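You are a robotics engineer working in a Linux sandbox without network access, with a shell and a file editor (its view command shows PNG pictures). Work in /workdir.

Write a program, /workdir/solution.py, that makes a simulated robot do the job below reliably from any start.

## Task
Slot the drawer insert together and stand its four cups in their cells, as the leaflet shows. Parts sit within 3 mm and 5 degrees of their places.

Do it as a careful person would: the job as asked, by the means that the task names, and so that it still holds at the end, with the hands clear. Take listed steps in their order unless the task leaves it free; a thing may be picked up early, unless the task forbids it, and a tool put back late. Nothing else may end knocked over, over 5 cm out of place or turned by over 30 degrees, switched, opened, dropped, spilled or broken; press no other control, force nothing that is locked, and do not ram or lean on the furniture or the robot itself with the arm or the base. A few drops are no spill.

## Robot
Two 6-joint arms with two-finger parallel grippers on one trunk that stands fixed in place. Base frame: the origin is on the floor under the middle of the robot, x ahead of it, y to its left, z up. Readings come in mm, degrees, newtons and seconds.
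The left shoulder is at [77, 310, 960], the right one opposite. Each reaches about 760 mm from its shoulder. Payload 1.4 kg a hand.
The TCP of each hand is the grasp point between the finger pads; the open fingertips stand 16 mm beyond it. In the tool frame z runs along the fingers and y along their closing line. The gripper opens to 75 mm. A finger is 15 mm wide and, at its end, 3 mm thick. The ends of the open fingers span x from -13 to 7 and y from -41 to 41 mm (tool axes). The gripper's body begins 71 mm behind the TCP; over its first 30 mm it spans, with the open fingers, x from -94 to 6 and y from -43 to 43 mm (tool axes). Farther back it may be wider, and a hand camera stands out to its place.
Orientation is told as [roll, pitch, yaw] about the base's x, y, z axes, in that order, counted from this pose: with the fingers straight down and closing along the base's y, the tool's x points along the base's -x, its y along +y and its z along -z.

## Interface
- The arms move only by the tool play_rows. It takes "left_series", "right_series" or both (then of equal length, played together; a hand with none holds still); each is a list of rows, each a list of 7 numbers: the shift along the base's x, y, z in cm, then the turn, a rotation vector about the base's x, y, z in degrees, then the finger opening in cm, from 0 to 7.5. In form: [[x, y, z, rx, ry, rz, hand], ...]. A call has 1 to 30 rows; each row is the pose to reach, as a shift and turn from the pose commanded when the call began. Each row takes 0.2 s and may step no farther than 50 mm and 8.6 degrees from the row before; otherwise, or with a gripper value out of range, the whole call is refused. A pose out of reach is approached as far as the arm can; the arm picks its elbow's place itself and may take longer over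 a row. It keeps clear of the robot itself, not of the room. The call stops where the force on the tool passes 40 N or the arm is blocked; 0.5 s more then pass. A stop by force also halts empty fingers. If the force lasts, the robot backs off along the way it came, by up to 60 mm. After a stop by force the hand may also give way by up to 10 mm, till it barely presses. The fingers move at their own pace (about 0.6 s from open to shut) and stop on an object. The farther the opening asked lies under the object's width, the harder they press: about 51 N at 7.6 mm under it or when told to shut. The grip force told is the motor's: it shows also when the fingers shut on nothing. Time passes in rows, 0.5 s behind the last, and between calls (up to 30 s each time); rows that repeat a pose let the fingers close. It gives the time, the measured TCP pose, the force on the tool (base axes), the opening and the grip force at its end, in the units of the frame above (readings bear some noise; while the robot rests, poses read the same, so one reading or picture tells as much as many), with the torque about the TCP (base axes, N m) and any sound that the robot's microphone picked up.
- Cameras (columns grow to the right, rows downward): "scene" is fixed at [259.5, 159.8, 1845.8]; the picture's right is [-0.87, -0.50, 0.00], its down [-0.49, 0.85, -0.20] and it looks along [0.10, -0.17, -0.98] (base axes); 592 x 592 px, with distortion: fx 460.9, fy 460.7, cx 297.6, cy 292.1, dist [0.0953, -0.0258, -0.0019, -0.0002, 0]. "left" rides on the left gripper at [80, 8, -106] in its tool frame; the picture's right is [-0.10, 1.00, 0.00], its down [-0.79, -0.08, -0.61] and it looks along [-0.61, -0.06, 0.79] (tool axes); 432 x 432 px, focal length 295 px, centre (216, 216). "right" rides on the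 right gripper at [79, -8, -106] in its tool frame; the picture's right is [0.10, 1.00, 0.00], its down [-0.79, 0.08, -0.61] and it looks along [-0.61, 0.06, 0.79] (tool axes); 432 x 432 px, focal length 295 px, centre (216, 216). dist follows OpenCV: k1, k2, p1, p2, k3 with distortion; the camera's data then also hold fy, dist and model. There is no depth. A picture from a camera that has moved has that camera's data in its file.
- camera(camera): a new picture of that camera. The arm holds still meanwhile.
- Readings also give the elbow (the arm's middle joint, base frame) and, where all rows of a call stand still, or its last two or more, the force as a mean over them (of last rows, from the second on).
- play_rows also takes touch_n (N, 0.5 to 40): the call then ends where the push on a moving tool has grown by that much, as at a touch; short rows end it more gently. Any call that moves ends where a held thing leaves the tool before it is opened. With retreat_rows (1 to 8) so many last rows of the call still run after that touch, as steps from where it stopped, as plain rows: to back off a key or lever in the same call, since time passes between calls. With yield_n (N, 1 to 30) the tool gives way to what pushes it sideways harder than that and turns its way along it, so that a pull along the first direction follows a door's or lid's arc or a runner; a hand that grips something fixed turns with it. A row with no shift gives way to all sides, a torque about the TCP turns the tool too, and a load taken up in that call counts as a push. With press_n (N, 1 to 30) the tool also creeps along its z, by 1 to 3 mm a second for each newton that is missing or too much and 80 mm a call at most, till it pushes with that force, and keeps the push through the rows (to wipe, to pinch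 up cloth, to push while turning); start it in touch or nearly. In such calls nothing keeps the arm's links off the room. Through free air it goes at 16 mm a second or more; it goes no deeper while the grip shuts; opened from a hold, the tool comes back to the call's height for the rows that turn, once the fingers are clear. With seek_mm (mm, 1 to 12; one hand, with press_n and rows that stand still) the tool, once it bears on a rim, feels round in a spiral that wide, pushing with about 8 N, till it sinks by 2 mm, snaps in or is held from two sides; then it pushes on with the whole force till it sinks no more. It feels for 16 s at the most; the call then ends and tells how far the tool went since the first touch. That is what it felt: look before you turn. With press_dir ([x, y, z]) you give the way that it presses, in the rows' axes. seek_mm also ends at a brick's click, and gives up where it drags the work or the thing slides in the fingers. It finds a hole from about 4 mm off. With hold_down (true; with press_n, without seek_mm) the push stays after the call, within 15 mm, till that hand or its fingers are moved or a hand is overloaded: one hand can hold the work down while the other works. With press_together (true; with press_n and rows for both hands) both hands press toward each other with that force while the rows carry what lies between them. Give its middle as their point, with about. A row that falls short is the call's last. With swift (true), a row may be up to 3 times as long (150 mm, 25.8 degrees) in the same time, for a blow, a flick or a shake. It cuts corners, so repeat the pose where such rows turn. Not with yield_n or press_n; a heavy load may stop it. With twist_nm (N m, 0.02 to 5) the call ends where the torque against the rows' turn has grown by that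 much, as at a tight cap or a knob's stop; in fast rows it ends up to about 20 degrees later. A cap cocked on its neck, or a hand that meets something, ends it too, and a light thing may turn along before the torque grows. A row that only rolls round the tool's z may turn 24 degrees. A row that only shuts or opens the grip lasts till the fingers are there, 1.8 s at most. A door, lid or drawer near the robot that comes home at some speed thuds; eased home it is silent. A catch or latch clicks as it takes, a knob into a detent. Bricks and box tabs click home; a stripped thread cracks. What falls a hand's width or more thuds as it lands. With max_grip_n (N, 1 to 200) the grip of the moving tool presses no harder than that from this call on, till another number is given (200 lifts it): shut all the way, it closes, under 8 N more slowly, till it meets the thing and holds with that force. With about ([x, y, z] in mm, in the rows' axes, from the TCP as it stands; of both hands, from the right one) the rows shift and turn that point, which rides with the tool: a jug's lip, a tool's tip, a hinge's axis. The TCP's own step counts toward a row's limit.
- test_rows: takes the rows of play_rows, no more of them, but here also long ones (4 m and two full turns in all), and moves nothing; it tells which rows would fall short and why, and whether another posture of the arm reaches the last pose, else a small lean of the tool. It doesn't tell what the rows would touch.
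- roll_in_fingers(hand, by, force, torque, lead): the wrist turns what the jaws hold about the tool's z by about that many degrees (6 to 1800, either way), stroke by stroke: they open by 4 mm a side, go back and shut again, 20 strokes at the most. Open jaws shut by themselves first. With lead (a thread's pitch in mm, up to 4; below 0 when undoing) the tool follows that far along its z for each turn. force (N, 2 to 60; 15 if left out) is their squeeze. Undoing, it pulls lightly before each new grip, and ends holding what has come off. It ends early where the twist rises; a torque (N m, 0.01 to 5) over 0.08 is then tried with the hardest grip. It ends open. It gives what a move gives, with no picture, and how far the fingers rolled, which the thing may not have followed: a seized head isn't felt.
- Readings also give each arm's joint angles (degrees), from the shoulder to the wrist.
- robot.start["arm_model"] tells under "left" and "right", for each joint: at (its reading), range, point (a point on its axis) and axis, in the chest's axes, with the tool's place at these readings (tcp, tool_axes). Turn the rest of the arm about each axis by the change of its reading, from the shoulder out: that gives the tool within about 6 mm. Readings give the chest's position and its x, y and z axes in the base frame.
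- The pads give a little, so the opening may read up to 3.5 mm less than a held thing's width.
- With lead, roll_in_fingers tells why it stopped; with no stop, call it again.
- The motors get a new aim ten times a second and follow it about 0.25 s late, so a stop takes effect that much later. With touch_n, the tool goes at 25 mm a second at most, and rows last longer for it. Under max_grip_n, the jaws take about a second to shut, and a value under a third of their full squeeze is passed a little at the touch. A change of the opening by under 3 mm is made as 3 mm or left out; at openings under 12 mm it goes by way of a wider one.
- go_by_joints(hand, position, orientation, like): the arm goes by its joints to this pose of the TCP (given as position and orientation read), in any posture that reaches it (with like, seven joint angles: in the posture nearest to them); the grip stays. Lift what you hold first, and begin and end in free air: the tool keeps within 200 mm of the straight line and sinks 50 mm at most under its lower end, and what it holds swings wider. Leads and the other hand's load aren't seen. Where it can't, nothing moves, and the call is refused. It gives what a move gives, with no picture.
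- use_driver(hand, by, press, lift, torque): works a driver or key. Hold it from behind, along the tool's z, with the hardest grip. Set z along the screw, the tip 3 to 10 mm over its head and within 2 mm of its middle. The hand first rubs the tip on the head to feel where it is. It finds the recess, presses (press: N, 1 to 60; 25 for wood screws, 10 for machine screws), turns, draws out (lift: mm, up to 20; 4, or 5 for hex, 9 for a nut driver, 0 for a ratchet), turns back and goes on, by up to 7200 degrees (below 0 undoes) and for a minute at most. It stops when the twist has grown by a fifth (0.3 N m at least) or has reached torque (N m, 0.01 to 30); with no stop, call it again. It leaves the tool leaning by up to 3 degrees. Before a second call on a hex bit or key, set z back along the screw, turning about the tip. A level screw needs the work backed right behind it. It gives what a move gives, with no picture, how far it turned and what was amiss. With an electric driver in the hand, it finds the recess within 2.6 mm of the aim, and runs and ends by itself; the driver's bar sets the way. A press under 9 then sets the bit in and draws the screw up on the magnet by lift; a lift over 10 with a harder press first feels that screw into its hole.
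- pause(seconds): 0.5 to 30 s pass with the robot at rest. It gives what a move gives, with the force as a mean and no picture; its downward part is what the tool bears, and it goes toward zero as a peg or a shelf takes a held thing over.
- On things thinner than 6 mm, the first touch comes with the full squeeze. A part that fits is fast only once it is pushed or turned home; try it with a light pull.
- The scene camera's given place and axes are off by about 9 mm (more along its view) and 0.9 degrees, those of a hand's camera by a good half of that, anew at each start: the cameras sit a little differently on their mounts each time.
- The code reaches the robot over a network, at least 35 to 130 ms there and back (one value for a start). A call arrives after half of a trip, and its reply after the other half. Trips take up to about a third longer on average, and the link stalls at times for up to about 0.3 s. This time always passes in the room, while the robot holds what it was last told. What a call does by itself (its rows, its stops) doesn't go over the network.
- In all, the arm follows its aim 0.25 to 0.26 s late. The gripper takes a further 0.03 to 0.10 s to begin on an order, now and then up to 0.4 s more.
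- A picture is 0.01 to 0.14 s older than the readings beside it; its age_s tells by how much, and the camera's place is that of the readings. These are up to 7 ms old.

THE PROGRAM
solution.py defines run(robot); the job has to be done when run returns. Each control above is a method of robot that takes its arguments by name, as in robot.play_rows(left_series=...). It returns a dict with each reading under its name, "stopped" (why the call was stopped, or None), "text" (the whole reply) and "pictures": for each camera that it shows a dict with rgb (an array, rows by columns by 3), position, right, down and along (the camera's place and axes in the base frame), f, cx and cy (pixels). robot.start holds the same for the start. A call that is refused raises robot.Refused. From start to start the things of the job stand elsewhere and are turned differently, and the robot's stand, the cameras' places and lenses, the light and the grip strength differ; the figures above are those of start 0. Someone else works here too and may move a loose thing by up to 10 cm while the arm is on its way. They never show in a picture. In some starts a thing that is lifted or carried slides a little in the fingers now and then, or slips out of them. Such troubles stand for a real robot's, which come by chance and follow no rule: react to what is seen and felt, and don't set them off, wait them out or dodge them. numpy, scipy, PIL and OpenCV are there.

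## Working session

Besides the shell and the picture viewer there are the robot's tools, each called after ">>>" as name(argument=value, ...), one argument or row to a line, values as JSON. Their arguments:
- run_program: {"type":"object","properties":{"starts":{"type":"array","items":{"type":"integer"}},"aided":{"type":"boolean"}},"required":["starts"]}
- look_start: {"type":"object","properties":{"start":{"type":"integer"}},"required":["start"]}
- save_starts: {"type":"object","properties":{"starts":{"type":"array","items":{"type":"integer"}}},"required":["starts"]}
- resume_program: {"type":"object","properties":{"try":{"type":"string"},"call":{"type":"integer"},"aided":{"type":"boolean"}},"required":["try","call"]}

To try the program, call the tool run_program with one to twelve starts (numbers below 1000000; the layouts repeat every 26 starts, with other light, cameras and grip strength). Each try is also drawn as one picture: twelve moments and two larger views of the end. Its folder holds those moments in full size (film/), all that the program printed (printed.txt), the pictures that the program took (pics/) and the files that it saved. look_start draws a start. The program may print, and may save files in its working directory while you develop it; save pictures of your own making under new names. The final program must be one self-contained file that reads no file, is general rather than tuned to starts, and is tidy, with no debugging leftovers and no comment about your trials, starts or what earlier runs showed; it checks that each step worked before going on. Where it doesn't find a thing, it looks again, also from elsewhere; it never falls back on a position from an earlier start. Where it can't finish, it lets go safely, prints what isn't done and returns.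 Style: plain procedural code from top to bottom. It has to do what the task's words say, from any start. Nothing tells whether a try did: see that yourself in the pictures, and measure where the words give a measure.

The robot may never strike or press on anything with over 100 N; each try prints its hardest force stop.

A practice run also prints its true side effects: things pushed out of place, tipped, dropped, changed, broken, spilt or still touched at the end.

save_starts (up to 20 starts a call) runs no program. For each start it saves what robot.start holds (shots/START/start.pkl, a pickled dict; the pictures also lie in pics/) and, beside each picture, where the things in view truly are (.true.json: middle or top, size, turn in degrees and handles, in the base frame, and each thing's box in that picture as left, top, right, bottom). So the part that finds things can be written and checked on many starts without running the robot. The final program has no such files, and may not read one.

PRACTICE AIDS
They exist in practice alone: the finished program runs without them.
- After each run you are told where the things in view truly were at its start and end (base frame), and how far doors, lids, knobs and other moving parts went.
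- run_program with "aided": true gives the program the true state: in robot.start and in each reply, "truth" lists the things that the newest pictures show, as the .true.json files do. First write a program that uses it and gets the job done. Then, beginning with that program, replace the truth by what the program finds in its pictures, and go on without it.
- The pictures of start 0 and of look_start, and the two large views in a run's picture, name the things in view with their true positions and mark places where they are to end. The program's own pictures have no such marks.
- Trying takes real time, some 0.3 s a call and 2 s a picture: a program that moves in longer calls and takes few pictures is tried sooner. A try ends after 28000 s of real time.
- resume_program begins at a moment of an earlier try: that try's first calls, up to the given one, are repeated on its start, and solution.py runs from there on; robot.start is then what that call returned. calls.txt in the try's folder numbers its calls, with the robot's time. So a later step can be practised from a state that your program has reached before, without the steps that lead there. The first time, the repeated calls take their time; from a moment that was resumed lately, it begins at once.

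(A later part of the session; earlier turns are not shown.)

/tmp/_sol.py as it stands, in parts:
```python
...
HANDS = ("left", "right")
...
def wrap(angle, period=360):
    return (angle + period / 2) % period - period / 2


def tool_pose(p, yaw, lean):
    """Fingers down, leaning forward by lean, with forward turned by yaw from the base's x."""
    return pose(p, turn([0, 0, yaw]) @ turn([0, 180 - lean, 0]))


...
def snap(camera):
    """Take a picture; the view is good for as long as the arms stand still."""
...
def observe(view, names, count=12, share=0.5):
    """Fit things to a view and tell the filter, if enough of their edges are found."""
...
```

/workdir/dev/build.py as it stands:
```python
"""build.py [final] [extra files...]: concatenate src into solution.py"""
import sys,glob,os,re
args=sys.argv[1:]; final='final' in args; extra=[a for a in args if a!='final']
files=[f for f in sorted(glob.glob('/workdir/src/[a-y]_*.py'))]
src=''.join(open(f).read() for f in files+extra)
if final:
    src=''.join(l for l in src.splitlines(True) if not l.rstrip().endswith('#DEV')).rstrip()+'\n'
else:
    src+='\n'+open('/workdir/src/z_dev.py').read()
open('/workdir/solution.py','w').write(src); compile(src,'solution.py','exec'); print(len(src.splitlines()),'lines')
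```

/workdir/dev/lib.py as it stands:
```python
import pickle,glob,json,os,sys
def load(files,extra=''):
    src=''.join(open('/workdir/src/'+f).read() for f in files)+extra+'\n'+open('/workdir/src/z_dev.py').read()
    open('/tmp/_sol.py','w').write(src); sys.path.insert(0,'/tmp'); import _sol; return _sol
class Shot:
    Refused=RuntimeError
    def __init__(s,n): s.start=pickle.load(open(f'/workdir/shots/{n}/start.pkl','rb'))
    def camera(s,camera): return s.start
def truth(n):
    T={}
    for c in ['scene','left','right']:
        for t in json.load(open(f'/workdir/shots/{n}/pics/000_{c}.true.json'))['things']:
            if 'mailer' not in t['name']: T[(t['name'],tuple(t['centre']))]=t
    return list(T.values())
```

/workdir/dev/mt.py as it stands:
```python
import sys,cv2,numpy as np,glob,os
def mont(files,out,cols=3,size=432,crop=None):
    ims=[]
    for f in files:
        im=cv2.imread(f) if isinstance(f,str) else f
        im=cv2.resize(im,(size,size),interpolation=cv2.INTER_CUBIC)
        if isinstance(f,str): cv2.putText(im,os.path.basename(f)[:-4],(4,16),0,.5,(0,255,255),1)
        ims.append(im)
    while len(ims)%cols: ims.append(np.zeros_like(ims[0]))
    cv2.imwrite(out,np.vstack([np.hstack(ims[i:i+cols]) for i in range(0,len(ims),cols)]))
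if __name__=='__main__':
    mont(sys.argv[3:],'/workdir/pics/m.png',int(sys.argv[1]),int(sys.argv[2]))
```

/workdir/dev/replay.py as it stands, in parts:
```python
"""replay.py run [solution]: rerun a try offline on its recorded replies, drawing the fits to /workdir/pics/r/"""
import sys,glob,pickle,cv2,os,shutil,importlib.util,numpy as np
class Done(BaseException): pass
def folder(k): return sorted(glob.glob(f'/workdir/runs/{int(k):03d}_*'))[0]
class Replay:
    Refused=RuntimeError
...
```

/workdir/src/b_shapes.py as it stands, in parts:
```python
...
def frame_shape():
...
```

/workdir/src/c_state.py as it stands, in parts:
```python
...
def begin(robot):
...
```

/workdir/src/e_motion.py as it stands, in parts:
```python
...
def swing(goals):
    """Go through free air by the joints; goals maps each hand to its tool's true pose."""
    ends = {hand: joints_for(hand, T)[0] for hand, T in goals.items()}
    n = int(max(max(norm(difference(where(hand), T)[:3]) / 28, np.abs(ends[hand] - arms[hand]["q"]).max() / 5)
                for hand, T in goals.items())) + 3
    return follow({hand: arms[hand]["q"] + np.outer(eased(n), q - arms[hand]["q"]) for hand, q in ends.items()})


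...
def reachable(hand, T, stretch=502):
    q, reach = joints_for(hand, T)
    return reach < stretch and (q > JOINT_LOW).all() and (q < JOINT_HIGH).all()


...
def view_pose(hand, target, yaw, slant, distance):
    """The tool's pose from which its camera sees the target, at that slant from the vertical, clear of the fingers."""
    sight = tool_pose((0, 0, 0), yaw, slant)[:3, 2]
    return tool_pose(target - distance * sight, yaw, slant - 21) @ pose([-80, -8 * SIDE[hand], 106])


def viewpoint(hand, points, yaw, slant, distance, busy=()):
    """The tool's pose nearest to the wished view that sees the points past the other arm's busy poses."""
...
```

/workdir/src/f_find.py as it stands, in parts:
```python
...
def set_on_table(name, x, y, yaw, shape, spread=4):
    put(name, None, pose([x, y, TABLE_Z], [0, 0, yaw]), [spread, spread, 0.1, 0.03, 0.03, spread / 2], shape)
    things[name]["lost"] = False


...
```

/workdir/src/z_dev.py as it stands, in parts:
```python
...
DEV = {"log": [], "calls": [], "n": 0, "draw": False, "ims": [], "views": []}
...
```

View /workdir/pics/m.png

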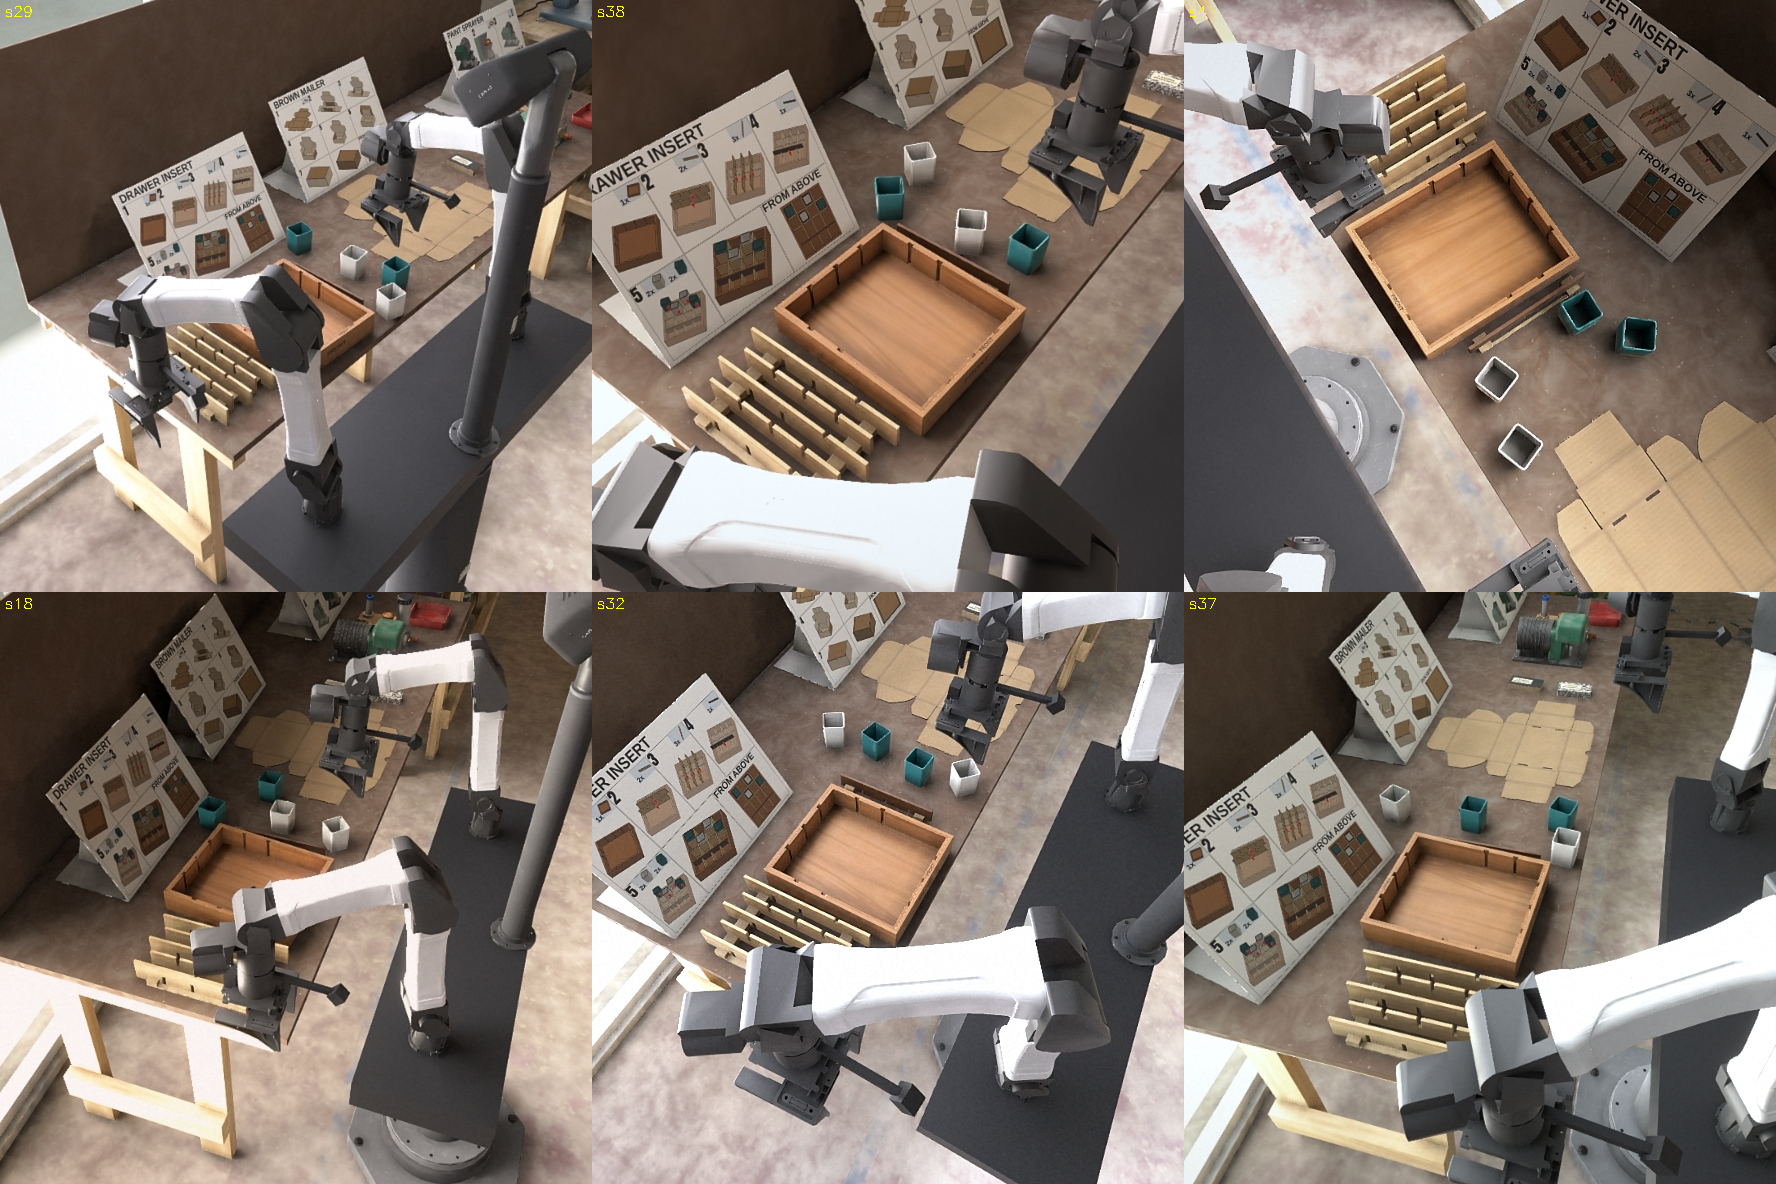

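```bash
cd /workdir/dev; python3 - <<'EOF'
import lib,numpy as np,cv2,json,mt
ims=[]
for n in (11,37,25,0):
    t=[t for t in json.load(open(f'/workdir/shots/{n}/pics/000_scene.true.json'))['things'] if 'frame' in t['name']][0]; print(n,t)
    l,tp,r,b=t['box']; c=((l+r)//2,(tp+b)//2); h=max(r-l,b-tp)//2+10
    im=cv2.imread(f'/workdir/shots/{n}/pics/000_scene.png'); ims.append(cv2.getRectSubPix(im,(2*h,2*h),c))
mt.mont(ims,'/workdir/pics/m.png',2,700)
EOF
```

```text
11 {'name': 'insert frame', 'centre': [539.0, -50.0, 768.0], 'size': [260.0, 300.0, 56.0], 'yaw': 87.0, 'tilt': 0, 'foot_top_z': [740.0, 796.0], 'box': [157, 162, 328, 332]}
37 {'name': 'insert frame', 'centre': [539.0, -50.0, 768.0], 'size': [260.0, 300.0, 56.0], 'yaw': 87.0, 'tilt': 0, 'foot_top_z': [740.0, 796.0], 'box': [176, 239, 367, 388]}
25 {'name': 'insert frame', 'centre': [552.0, 7.0, 768.0], 'size': [260.0, 300.0, 56.0], 'yaw': 94.0, 'tilt': 0, 'foot_top_z': [740.0, 796.0], 'box': [267, 176, 462, 364]}
0 {'name': 'insert frame', 'centre': [520.0, 0.0, 768.0], 'size': [260.0, 300.0, 56.0], 'yaw': -91.0, 'tilt': 0, 'foot_top_z': [740.0, 796.0], 'box': [143, 184, 313, 344]}
```

View /workdir/pics/m.png

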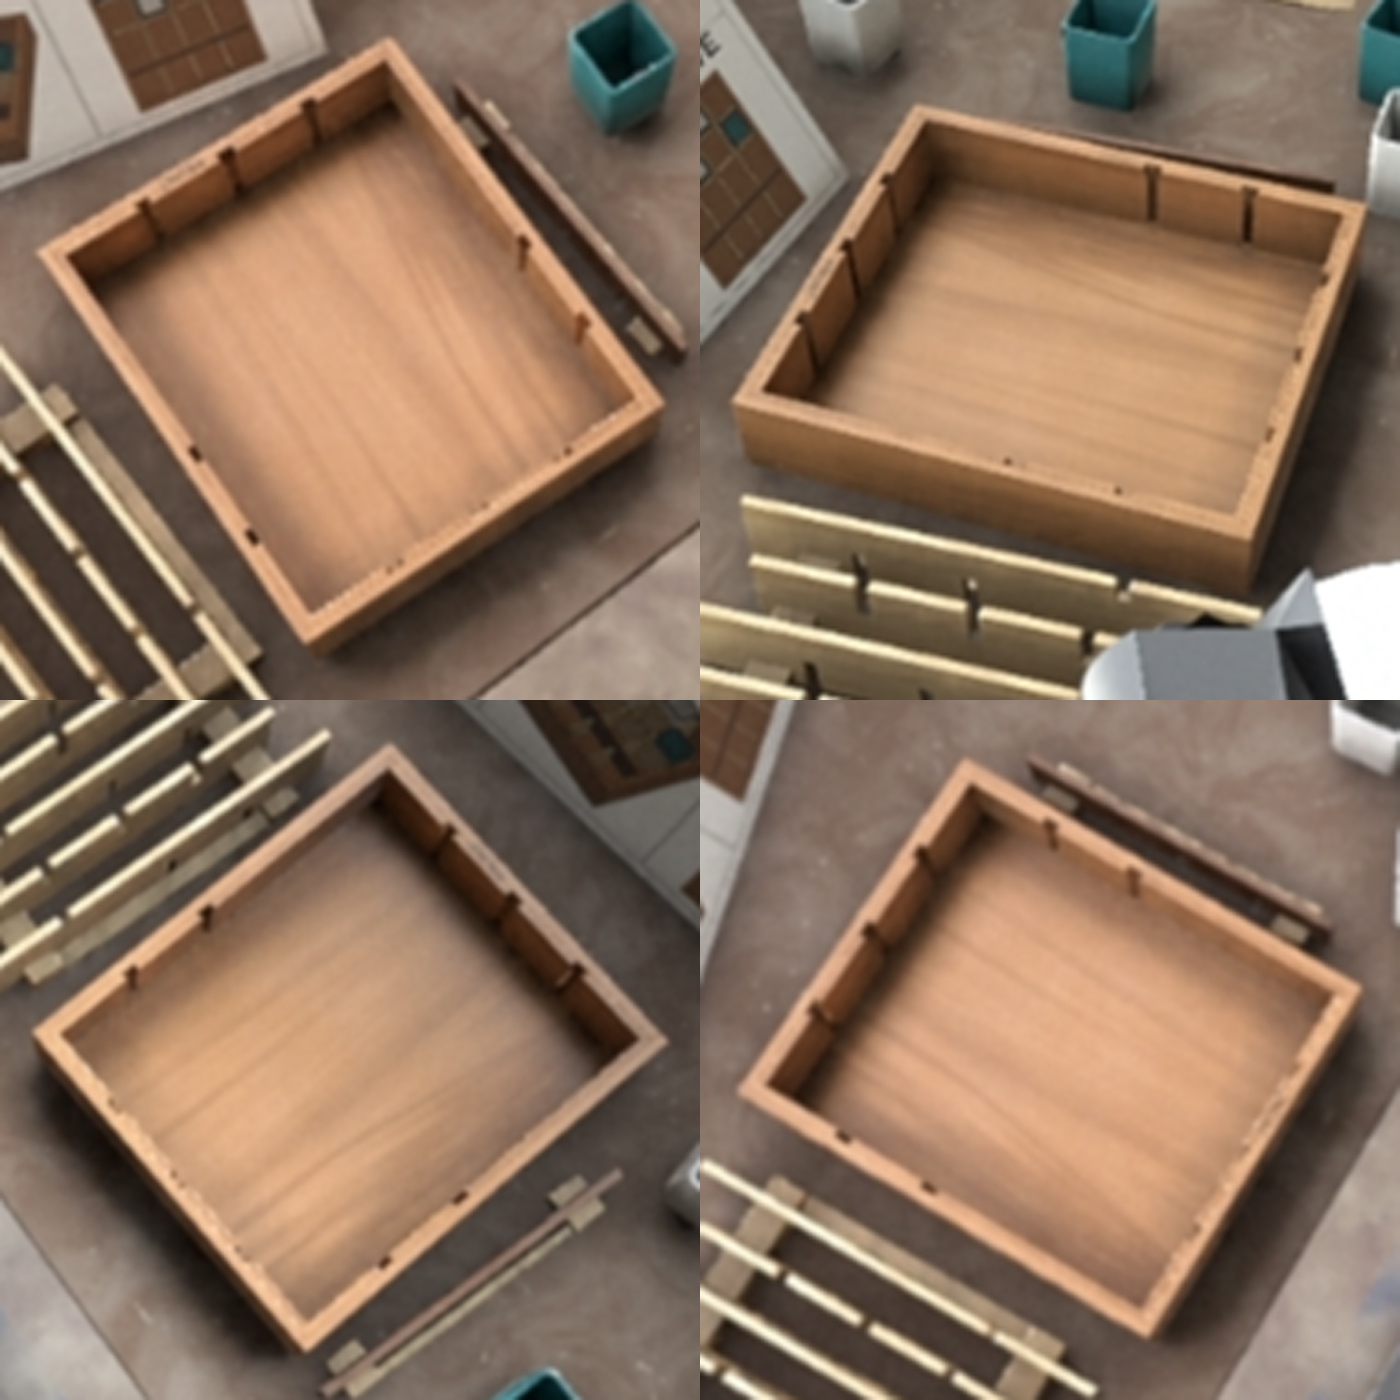

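```bash
cd /workdir/dev; python3 - <<'EOF'
import lib,numpy as np,collections
C=collections.Counter()
for n in range(40):
    T=lib.truth(n); y0=[t for t in T if 'bar' in t['name']][0]['centre'][1]+160
    C[tuple(sorted((t['name'][:5],t['centre'][0],t['centre'][1]-y0,t['centre'][2],t['yaw'],t['tilt']) for t in T if 'divider' in t['name'] or 'bar' in t['name']))]+=1
    C[tuple(sorted((t['name'],tuple(t['size']),t['tilt'],t['centre'][2]) for t in T if 'cup' in t['name'] or 'frame' in t['name']))]+=1
for k,v in C.items(): print(v,k)
EOF
cat > x4.py <<'EOF'
def look(hand, names, count=12, share=0.5):
    return observe(snap(hand), names, count, share)

def run(robot):
    begin(robot)
    for h in HANDS:
        observe(snap(h), [h + " fingers"], 30, .55)
    T = robot.start["truth"]
    T = T if isinstance(T, list) else T["things"]
    DEV["start"]["T"] = T
    F = [t for t in T if "frame" in t["name"]][0]; y0 = [t for t in T if "bar" in t["name"]][0]["centre"][1] + 160
    set_on_table("frame", *F["centre"][:2], F["yaw"] + 90, frame_shape(), .5)
    swing({"left": view_pose("left", np.array([520, 130, 780]), -15, 38, 480), "right": view_pose("right", np.array([520, -200, 780]), 10, 38, 480)})
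    look("left", ["frame"]); look("right", ["frame"]); snap("scene")
    swing({"left": viewpoint("left", [525, y0 + 245, 790], -10, 35, 320), "right": viewpoint("right", [525, y0 - 170, 760], 0, 35, 340)})
    look("left", ["frame"]); look("right", ["frame"])
    swing({"right": viewpoint("right", [525, y0 - 160, 760], 40, 35, 250)}); look("right", ["frame"])
    swing({"right": viewpoint("right", [650, y0 - 280, 780], 0, 45, 380)}); look("right", ["frame"]); snap("scene")
    cups = sorted([t for t in T if "cup" in t["name"]], key=lambda t: t["centre"][0])
    for t in cups[1:]:
        x, y = t["centre"][:2]; az = np.degrees(np.arctan2(y + 300, x - 60)); yaw = az + np.clip(wrap(t["yaw"] - az, 90), -25, 25)
        for lean in (25, 35, 45, 55):
            G = tool_pose((x, y, 880), yaw, lean)
            if reachable("right", G, 510):
                swing({"right": G}); look("right", ["frame"]); break
EOF
python3 build.py /workdir/dev/x4.py
```

```text
40 (('long ', 525.0, 177.0, 765.0, 0.0, 0), ('long ', 525.0, 245.0, 765.0, 0.0, 0), ('long ', 525.0, 313.0, 765.0, 0.0, 0), ('short', 525.0, 211.0, 765.0, 0.0, 0), ('short', 525.0, 279.0, 765.0, 0.0, 0), ('walnu', 525.0, -160.0, 757.0, 0.0, 0))
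40 (('insert frame', (260.0, 300.0, 56.0), 0, 768.0), ('teal insert cup', (52.0, 52.0, 66.0), 0, 773.0), ('teal insert cup', (52.0, 52.0, 66.0), 0, 773.0), ('white insert cup', (52.0, 52.0, 66.0), 0, 773.0), ('white insert cup', (52.0, 52.0, 66.0), 0, 773.0))
928 lines
```

>>> run_program(
  starts=[37,46,54,60,77,90],
  aided=true,
)

```text
start 37: the program ran to its end; ended at 21 s after 18 calls; force stops 0; side effects: none; picture: runs/009_start37/film.png
truly, at the start (base frame, mm): insert frame middle [539.0, -50.0, 768.0], turned 87.0 degrees; short divider middle [525.0, 229.0, 765.0], turned 0.0 degrees; short divider middle [525.0, 161.0, 765.0], turned 0.0 degrees; long divider middle [525.0, 263.0, 765.0], turned 0.0 degrees; long divider middle [525.0, 195.0, 765.0], turned 0.0 degrees; long divider middle [525.0, 127.0, 765.0], turned 0.0 degrees; walnut rest bar middle [525.0, -210.0, 757.0], turned 0.0 degrees; teal insert cup middle [385.0, -343.0, 773.0], turned -105.0 degrees; white insert cup middle [362.0, -242.0, 773.0], turned -4.0 degrees; white insert cup middle [766.0, -288.0, 773.0], turned 163.0 degrees; teal insert cup middle [582.0, -298.0, 773.0], turned -94.0 degrees; brown mailer left front ear middle [397.0, -528.0, 741.0], turned to -0.0 degrees (shut 90.0, open 0.0); brown mailer front wall middle [396.0, -650.0, 741.0], turned to 0.0 degrees (shut 90.0, open 0.0); brown mailer left wall top middle [490.0, -483.0, 741.0], turned to 0.0 degrees (shut 90.0, open 0.0); brown mailer left outer wall middle [490.0, -519.0, 741.0], turned to 0.0 degrees (shut 90.0, open 0.0); brown mailer left inner wall middle [490.0, -448.0, 741.0], turned to 0.0 degrees (shut 90.0, open 0.0)
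truly, at the end (base frame, mm): insert frame middle [539.0, -50.0, 768.0], turned 87.0 degrees; short divider middle [525.0, 229.0, 765.0], turned 0.0 degrees; short divider middle [525.0, 161.0, 765.0], turned 0.0 degrees; long divider middle [525.0, 263.0, 765.0], turned 0.0 degrees; long divider middle [525.0, 195.0, 765.0], turned 0.0 degrees; long divider middle [525.0, 127.0, 765.0], turned 0.0 degrees; walnut rest bar middle [525.0, -210.0, 757.0], turned 0.0 degrees; teal insert cup middle [385.0, -343.0, 773.0], turned -105.0 degrees; white insert cup middle [766.0, -288.0, 773.0], turned 163.0 degrees; teal insert cup middle [582.0, -298.0, 773.0], turned -94.0 degrees; brown mailer left inner wall middle [490.0, -448.0, 741.0], turned to 0.0 degrees (shut 90.0, open 0.0); brown mailer left wall top middle [490.0, -483.0, 741.0], turned to 0.0 degrees (shut 90.0, open 0.0); brown mailer left back ear middle [582.0, -528.0, 741.0], turned to 0.0 degrees (shut 90.0, open 0.0); brown mailer left outer wall middle [490.0, -519.0, 741.0], turned to 0.0 degrees (shut 90.0, open 0.0); brown mailer left lid wing middle [677.0, -539.0, 741.0], turned to 0.0 degrees (shut 90.0, open 0.0); brown mailer left front ear middle [397.0, -528.0, 741.0], turned to -0.0 degrees (shut 90.0, open 0.0)
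truly, parts that move: brown mailer left front ear turns from 90 (shut) to 0 (open) degrees: -0 at the start, -0 to -0 on the way, -0 at the end; brown mailer front wall turns from 90 (shut) to 0 (open) degrees: 0 at the start, 0 to 0 on the way, 0 at the end; brown mailer left wall top turns from 90 (shut) to 0 (open) degrees: 0 at the start, 0 to 0 on the way, 0 at the end; brown mailer left outer wall turns from 90 (shut) to 0 (open) degrees: 0 at the start, 0 to 0 on the way, 0 at the end; brown mailer left inner wall turns from 90 (shut) to 0 (open) degrees: 0 at the start, 0 to 0 on the way, 0 at the end; brown mailer left back ear turns from 90 (shut) to 0 (open) degrees: 0 at the start, 0 to 0 on the way, 0 at the end; brown mailer left lid wing turns from 90 (shut) to 0 (open) degrees: 0 at the start, 0 to 0 on the way, 0 at the end; brown mailer back wall turns from 90 (shut) to 0 (open) degrees: -0 at the start, -0 to -0 on the way, -0 at the end

start 46: the program ran to its end; ended at 19 s after 18 calls; force stops 0; side effects: none; picture: runs/009_start46/film.png
truly, at the start (base frame, mm): insert frame middle [546.0, 110.0, 768.0], turned -86.0 degrees; short divider middle [525.0, 379.0, 765.0], turned 0.0 degrees; short divider middle [525.0, 311.0, 765.0], turned 0.0 degrees; long divider middle [525.0, 413.0, 765.0], turned 0.0 degrees; long divider middle [525.0, 345.0, 765.0], turned 0.0 degrees; long divider middle [525.0, 277.0, 765.0], turned 0.0 degrees; walnut rest bar middle [525.0, -60.0, 757.0], turned 0.0 degrees; teal insert cup middle [508.0, -128.0, 773.0], turned 22.0 degrees; white insert cup middle [672.0, -233.0, 773.0], turned -23.0 degrees; white insert cup middle [764.0, -72.0, 773.0], turned -24.0 degrees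; teal insert cup middle [379.0, -264.0, 773.0], turned 45.0 degrees; brown mailer front wall middle [396.0, -500.0, 741.0], turned to 0.0 degrees (shut 90.0, open 0.0); brown mailer left front ear middle [397.0, -378.0, 741.0], turned to -0.0 degrees (shut 90.0, open 0.0); brown mailer right front ear middle [397.0, -623.0, 741.0], turned to -0.0 degrees (shut 90.0, open 0.0); brown mailer middle [490.0, -500.0, 741.0], turned -90.0 degrees; brown mailer left outer wall middle [490.0, -369.0, 741.0], turned to 0.0 degrees (shut 90.0, open 0.0)
truly, at the end (base frame, mm): insert frame middle [546.0, 110.0, 768.0], turned -86.0 degrees; short divider middle [525.0, 379.0, 765.0], turned 0.0 degrees; short divider middle [525.0, 311.0, 765.0], turned 0.0 degrees; long divider middle [525.0, 413.0, 765.0], turned 0.0 degrees; long divider middle [525.0, 345.0, 765.0], turned 0.0 degrees; long divider middle [525.0, 277.0, 765.0], turned 0.0 degrees; walnut rest bar middle [525.0, -60.0, 757.0], turned 0.0 degrees; teal insert cup middle [508.0, -128.0, 773.0], turned 22.0 degrees; white insert cup middle [672.0, -233.0, 773.0], turned -23.0 degrees; white insert cup middle [764.0, -72.0, 773.0], turned -24.0 degrees; teal insert cup middle [379.0, -264.0, 773.0], turned 45.0 degrees; brown mailer left lid wing middle [677.0, -389.0, 741.0], turned to 0.0 degrees (shut 90.0, open 0.0); brown mailer left inner wall middle [490.0, -298.0, 741.0], turned to 0.0 degrees (shut 90.0, open 0.0); brown mailer left wall top middle [490.0, -333.0, 741.0], turned to 0.0 degrees (shut 90.0, open 0.0); brown mailer left outer wall middle [490.0, -369.0, 741.0], turned to 0.0 degrees (shut 90.0, open 0.0); brown mailer lid middle [676.0, -500.0, 741.0], turned to -0.0 degrees (shut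 90.0, open 0.0)
truly, parts that move: brown mailer front wall turns from 90 (shut) to 0 (open) degrees: 0 at the start, 0 to 0 on the way, 0 at the end; brown mailer left front ear turns from 90 (shut) to 0 (open) degrees: -0 at the start, -0 to -0 on the way, -0 at the end; brown mailer right front ear turns from 90 (shut) to 0 (open) degrees: -0 at the start, -0 to -0 on the way, -0 at the end; brown mailer left outer wall turns from 90 (shut) to 0 (open) degrees: 0 at the start, 0 to 0 on the way, 0 at the end; brown mailer left inner wall turns from 90 (shut) to 0 (open) degrees: 0 at the start, 0 to 0 on the way, 0 at the end; brown mailer left wall top turns from 90 (shut) to 0 (open) degrees: 0 at the start, 0 to 0 on the way, 0 at the end; brown mailer left back ear turns from 90 (shut) to 0 (open) degrees: 0 at the start, 0 to 0 on the way, 0 at the end; brown mailer left lid wing turns from 90 (shut) to 0 (open) degrees: 0 at the start, 0 to 0 on the way, 0 at the end

start 54: the program ran to its end; ended at 22 s after 20 calls; force stops 0; side effects: none; picture: runs/009_start54/film.png
truly, at the start (base frame, mm): insert frame middle [504.0, -95.0, 768.0], turned -84.0 degrees; short divider middle [525.0, 179.0, 765.0], turned 0.0 degrees; short divider middle [525.0, 111.0, 765.0], turned 0.0 degrees; long divider middle [525.0, 213.0, 765.0], turned 0.0 degrees; long divider middle [525.0, 145.0, 765.0], turned 0.0 degrees; long divider middle [525.0, 77.0, 765.0], turned 0.0 degrees; walnut rest bar middle [525.0, -260.0, 757.0], turned 0.0 degrees; teal insert cup middle [439.0, -406.0, 773.0], turned -86.0 degrees; white insert cup middle [571.0, -322.0, 773.0], turned -95.0 degrees; white insert cup middle [659.0, -335.0, 773.0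], turned -55.0 degrees; teal insert cup middle [672.0, -419.0, 773.0], turned 165.0 degrees; brown mailer left front ear middle [397.0, -578.0, 741.0], turned to -0.0 degrees (shut 90.0, open 0.0); brown mailer front wall middle [396.0, -700.0, 741.0], turned to 0.0 degrees (shut 90.0, open 0.0); brown mailer left inner wall middle [490.0, -498.0, 741.0], turned to 0.0 degrees (shut 90.0, open 0.0); brown mailer left wall top middle [490.0, -533.0, 741.0], turned to 0.0 degrees (shut 90.0, open 0.0); brown mailer left outer wall middle [490.0, -569.0, 741.0], turned to 0.0 degrees (shut 90.0, open 0.0)
truly, at the end (base frame, mm): insert frame middle [504.0, -95.0, 768.0], turned -84.0 degrees; short divider middle [525.0, 179.0, 765.0], turned 0.0 degrees; short divider middle [525.0, 111.0, 765.0], turned 0.0 degrees; long divider middle [525.0, 213.0, 765.0], turned 0.0 degrees; long divider middle [525.0, 145.0, 765.0], turned 0.0 degrees; long divider middle [525.0, 77.0, 765.0], turned 0.0 degrees; walnut rest bar middle [525.0, -260.0, 757.0], turned 0.0 degrees; teal insert cup middle [439.0, -406.0, 773.0], turned -86.0 degrees; white insert cup middle [571.0, -322.0, 773.0], turned -95.0 degrees; white insert cup middle [659.0, -335.0, 773.0], turned -55.0 degrees; teal insert cup middle [672.0, -419.0, 773.0], turned 165.0 degrees; brown mailer left lid wing middle [677.0, -589.0, 741.0], turned to 0.0 degrees (shut 90.0, open 0.0); brown mailer left back ear middle [582.0, -578.0, 741.0], turned to 0.0 degrees (shut 90.0, open 0.0); brown mailer left inner wall middle [490.0, -498.0, 741.0], turned to 0.0 degrees (shut 90.0, open 0.0); brown mailer left outer wall middle [490.0, -569.0, 741.0], turned to 0.0 degrees (shut 90.0, open 0.0); leaflet middle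 [846.0, -162.0, 873.0], turned -88.0 degrees
truly, parts that move: brown mailer left front ear turns from 90 (shut) to 0 (open) degrees: -0 at the start, -0 to -0 on the way, -0 at the end; brown mailer front wall turns from 90 (shut) to 0 (open) degrees: 0 at the start, 0 to 0 on the way, 0 at the end; brown mailer left inner wall turns from 90 (shut) to 0 (open) degrees: 0 at the start, 0 to 0 on the way, 0 at the end; brown mailer left wall top turns from 90 (shut) to 0 (open) degrees: 0 at the start, 0 to 0 on the way, 0 at the end; brown mailer left outer wall turns from 90 (shut) to 0 (open) degrees: 0 at the start, 0 to 0 on the way, 0 at the end; brown mailer left back ear turns from 90 (shut) to 0 (open) degrees: 0 at the start, 0 to 0 on the way, 0 at the end; brown mailer left lid wing turns from 90 (shut) to 0 (open) degrees: 0 at the start, 0 to 0 on the way, 0 at the end; brown mailer back wall turns from 90 (shut) to 0 (open) degrees: -0 at the start, -0 to -0 on the way, -0 at the end

start 60: the program ran to its end; ended at 21 s after 18 calls; force stops 0; side effects: none; picture: runs/009_start60/film.png
truly, at the start (base frame, mm): insert frame middle [510.0, 4.0, 768.0], turned -89.0 degrees; short divider middle [525.0, 279.0, 765.0], turned 0.0 degrees; short divider middle [525.0, 211.0, 765.0], turned 0.0 degrees; long divider middle [525.0, 313.0, 765.0], turned 0.0 degrees; long divider middle [525.0, 245.0, 765.0], turned 0.0 degrees; long divider middle [525.0, 177.0, 765.0], turned 0.0 degrees; walnut rest bar middle [525.0, -160.0, 757.0], turned 0.0 degrees; teal insert cup middle [782.0, -263.0, 773.0], turned 73.0 degrees; white insert cup middle [388.0, -226.0, 773.0], turned 58.0 degrees; white insert cup middle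 [614.0, -325.0, 773.0], turned 93.0 degrees; teal insert cup middle [507.0, -224.0, 773.0], turned -108.0 degrees; brown mailer left front ear middle [397.0, -478.0, 741.0], turned to -0.0 degrees (shut 90.0, open 0.0); brown mailer front wall middle [396.0, -600.0, 741.0], turned to 0.0 degrees (shut 90.0, open 0.0); brown mailer left outer wall middle [490.0, -469.0, 741.0], turned to 0.0 degrees (shut 90.0, open 0.0); brown mailer left wall top middle [490.0, -433.0, 741.0], turned to 0.0 degrees (shut 90.0, open 0.0); brown mailer left inner wall middle [490.0, -398.0, 741.0], turned to 0.0 degrees (shut 90.0, open 0.0)
truly, at the end (base frame, mm): insert frame middle [510.0, 4.0, 768.0], turned -89.0 degrees; short divider middle [525.0, 279.0, 765.0], turned 0.0 degrees; short divider middle [525.0, 211.0, 765.0], turned 0.0 degrees; long divider middle [525.0, 313.0, 765.0], turned 0.0 degrees; long divider middle [525.0, 245.0, 765.0], turned 0.0 degrees; long divider middle [525.0, 177.0, 765.0], turned 0.0 degrees; walnut rest bar middle [525.0, -160.0, 757.0], turned 0.0 degrees; teal insert cup middle [782.0, -263.0, 773.0], turned 73.0 degrees; white insert cup middle [388.0, -226.0, 773.0], turned 58.0 degrees; white insert cup middle [614.0, -325.0, 773.0], turned 93.0 degrees; teal insert cup middle [507.0, -224.0, 773.0], turned -108.0 degrees; brown mailer left inner wall middle [490.0, -398.0, 741.0], turned to 0.0 degrees (shut 90.0, open 0.0); brown mailer left back ear middle [583.0, -478.0, 741.0], turned to 0.0 degrees (shut 90.0, open 0.0); brown mailer left wall top middle [490.0, -433.0, 741.0], turned to 0.0 degrees (shut 90.0, open 0.0); brown mailer left lid wing middle [677.0, -489.0, 741.0], turned to 0.0 degrees (shut 90.0, open 0.0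); brown mailer left outer wall middle [490.0, -469.0, 741.0], turned to 0.0 degrees (shut 90.0, open 0.0)
truly, parts that move: brown mailer left front ear turns from 90 (shut) to 0 (open) degrees: -0 at the start, -0 to -0 on the way, -0 at the end; brown mailer front wall turns from 90 (shut) to 0 (open) degrees: 0 at the start, 0 to 0 on the way, 0 at the end; brown mailer left outer wall turns from 90 (shut) to 0 (open) degrees: 0 at the start, 0 to 0 on the way, 0 at the end; brown mailer left wall top turns from 90 (shut) to 0 (open) degrees: 0 at the start, 0 to 0 on the way, 0 at the end; brown mailer left inner wall turns from 90 (shut) to 0 (open) degrees: 0 at the start, 0 to 0 on the way, 0 at the end; brown mailer left back ear turns from 90 (shut) to 0 (open) degrees: 0 at the start, 0 to 0 on the way, 0 at the end; brown mailer left lid wing turns from 90 (shut) to 0 (open) degrees: 0 at the start, 0 to 0 on the way, 0 at the end; brown mailer back wall turns from 90 (shut) to 0 (open) degrees: -0 at the start, -0 to -0 on the way, -0 at the end

start 77: the program ran to its end; ended at 22 s after 20 calls; force stops 0; side effects: none; picture: runs/009_start77/film.png
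truly, at the start (base frame, mm): insert frame middle [552.0, 7.0, 768.0], turned 94.0 degrees; short divider middle [525.0, 279.0, 765.0], turned 0.0 degrees; short divider middle [525.0, 211.0, 765.0], turned 0.0 degrees; long divider middle [525.0, 313.0, 765.0], turned 0.0 degrees; long divider middle [525.0, 245.0, 765.0], turned 0.0 degrees; long divider middle [525.0, 177.0, 765.0], turned 0.0 degrees; walnut rest bar middle [525.0, -160.0, 757.0], turned 0.0 degrees; teal insert cup middle [497.0, -250.0, 773.0], turned -179.0 degrees; white insert cup middle [396.0, -213.0, 773.0], turned -101.0 degrees; white insert cup middle [691.0, -205.0, 773.0], turned 103.0 degrees; teal insert cup middle [649.0, -336.0, 773.0], turned -113.0 degrees; brown mailer left front ear middle [397.0, -478.0, 741.0], turned to -0.0 degrees (shut 90.0, open 0.0); brown mailer front wall middle [396.0, -600.0, 741.0], turned to 0.0 degrees (shut 90.0, open 0.0); brown mailer left outer wall middle [490.0, -469.0, 741.0], turned to 0.0 degrees (shut 90.0, open 0.0); brown mailer left wall top middle [490.0, -433.0, 741.0], turned to 0.0 degrees (shut 90.0, open 0.0); brown mailer left inner wall middle [490.0, -398.0, 741.0], turned to 0.0 degrees (shut 90.0, open 0.0)
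truly, at the end (base frame, mm): insert frame middle [552.0, 7.0, 768.0], turned 94.0 degrees; short divider middle [525.0, 279.0, 765.0], turned 0.0 degrees; short divider middle [525.0, 211.0, 765.0], turned 0.0 degrees; long divider middle [525.0, 313.0, 765.0], turned 0.0 degrees; long divider middle [525.0, 245.0, 765.0], turned 0.0 degrees; long divider middle [525.0, 177.0, 765.0], turned 0.0 degrees; walnut rest bar middle [525.0, -160.0, 757.0], turned 0.0 degrees; teal insert cup middle [497.0, -250.0, 773.0], turned -179.0 degrees; white insert cup middle [396.0, -213.0, 773.0], turned -101.0 degrees; white insert cup middle [691.0, -205.0, 773.0], turned 103.0 degrees; teal insert cup middle [649.0, -336.0, 773.0], turned -113.0 degrees; brown mailer left inner wall middle [490.0, -398.0, 741.0], turned to 0.0 degrees (shut 90.0, open 0.0); brown mailer left lid wing middle [677.0, -489.0, 741.0], turned to 0.0 degrees (shut 90.0, open 0.0); leaflet middle [878.0, 54.0, 873.0], turned -83.0 degrees; brown mailer left back ear middle [583.0, -478.0, 741.0], turned to 0.0 degrees (shut 90.0, open 0.0); brown mailer left wall top middle [490.0, -433.0, 741.0], turned to 0.0 degrees (shut 90.0, open 0.0)
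truly, parts that move: brown mailer left front ear turns from 90 (shut) to 0 (open) degrees: -0 at the start, -0 to -0 on the way, -0 at the end; brown mailer front wall turns from 90 (shut) to 0 (open) degrees: 0 at the start, 0 to 0 on the way, 0 at the end; brown mailer left outer wall turns from 90 (shut) to 0 (open) degrees: 0 at the start, 0 to 0 on the way, 0 at the end; brown mailer left wall top turns from 90 (shut) to 0 (open) degrees: 0 at the start, 0 to 0 on the way, 0 at the end; brown mailer left inner wall turns from 90 (shut) to 0 (open) degrees: 0 at the start, 0 to 0 on the way, 0 at the end; brown mailer left back ear turns from 90 (shut) to 0 (open) degrees: 0 at the start, 0 to 0 on the way, 0 at the end; brown mailer left lid wing turns from 90 (shut) to 0 (open) degrees: 0 at the start, 0 to 0 on the way, 0 at the end; brown mailer lid turns from 90 (shut) to 0 (open) degrees: -0 at the start, -0 to -0 on the way, -0 at the end

start 90: the program ran to its end; ended at 23 s after 20 calls; force stops 0; side effects: none; picture: runs/009_start90/film.png
truly, at the start (base frame, mm): insert frame middle [508.0, -91.0, 768.0], turned -93.0 degrees; short divider middle [525.0, 179.0, 765.0], turned 0.0 degrees; short divider middle [525.0, 111.0, 765.0], turned 0.0 degrees; long divider middle [525.0, 213.0, 765.0], turned 0.0 degrees; long divider middle [525.0, 145.0, 765.0], turned 0.0 degrees; long divider middle [525.0, 77.0, 765.0], turned 0.0 degrees; walnut rest bar middle [525.0, -260.0, 757.0], turned 0.0 degrees; teal insert cup middle [425.0, -346.0, 773.0], turned 177.0 degrees; white insert cup middle [527.0, -321.0, 773.0], turned 119.0 degrees; white insert cup middle [709.0, -418.0, 773.0], turned 53.0 degrees; teal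 insert cup middle [695.0, -304.0, 773.0], turned 42.0 degrees; brown mailer left inner wall middle [490.0, -498.0, 741.0], turned to 0.0 degrees (shut 90.0, open 0.0); brown mailer left wall top middle [490.0, -533.0, 741.0], turned to 0.0 degrees (shut 90.0, open 0.0)
truly, at the end (base frame, mm): insert frame middle [508.0, -91.0, 768.0], turned -93.0 degrees; short divider middle [525.0, 179.0, 765.0], turned 0.0 degrees; short divider middle [525.0, 111.0, 765.0], turned 0.0 degrees; long divider middle [525.0, 213.0, 765.0], turned 0.0 degrees; long divider middle [525.0, 145.0, 765.0], turned 0.0 degrees; long divider middle [525.0, 77.0, 765.0], turned 0.0 degrees; walnut rest bar middle [525.0, -260.0, 757.0], turned 0.0 degrees; teal insert cup middle [425.0, -346.0, 773.0], turned 177.0 degrees; white insert cup middle [527.0, -321.0, 773.0], turned 119.0 degrees; white insert cup middle [709.0, -418.0, 773.0], turned 53.0 degrees; teal insert cup middle [695.0, -304.0, 773.0], turned 42.0 degrees; brown mailer left lid wing middle [677.0, -589.0, 741.0], turned to 0.0 degrees (shut 90.0, open 0.0); brown mailer left back ear middle [582.0, -578.0, 741.0], turned to 0.0 degrees (shut 90.0, open 0.0); brown mailer left inner wall middle [490.0, -498.0, 741.0], turned to 0.0 degrees (shut 90.0, open 0.0); brown mailer left wall top middle [490.0, -533.0, 741.0], turned to 0.0 degrees (shut 90.0, open 0.0); brown mailer left outer wall middle [490.0, -569.0, 741.0], turned to 0.0 degrees (shut 90.0, open 0.0)
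truly, parts that move: brown mailer left inner wall turns from 90 (shut) to 0 (open) degrees: 0 at the start, 0 to 0 on the way, 0 at the end; brown mailer left wall top turns from 90 (shut) to 0 (open) degrees: 0 at the start, 0 to 0 on the way, 0 at the end; brown mailer left outer wall turns from 90 (shut) to 0 (open) degrees: 0 at the start, 0 to 0 on the way, 0 at the end; brown mailer left front ear turns from 90 (shut) to 0 (open) degrees: -0 at the start, -0 to -0 on the way, -0 at the end; brown mailer left back ear turns from 90 (shut) to 0 (open) degrees: 0 at the start, 0 to 0 on the way, 0 at the end; brown mailer left lid wing turns from 90 (shut) to 0 (open) degrees: 0 at the start, 0 to 0 on the way, 0 at the end
```

```bash
cd /workdir/dev; python3 - <<'EOF'
s=open('replay.py').read()
s=s.replace("def folder(k): return sorted(glob.glob(f'/workdir/runs/{int(k):03d}_*'))[0]","def folder(k):\n    a,_,b=str(k).partition('_'); return sorted(glob.glob(f'/workdir/runs/{int(a):03d}_start{b or \"*\"}'))[0]")
open('replay.py','w').write(s)
EOF
python3 mt.py 5 380 $(ls ../runs/009_start46/pics/*.png | grep -v "scene\|/00[012]_") $(ls ../runs/009_start77/pics/*.png | grep -v "scene\|/00[012]_" | head -7)
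```

```text
(no output)
```

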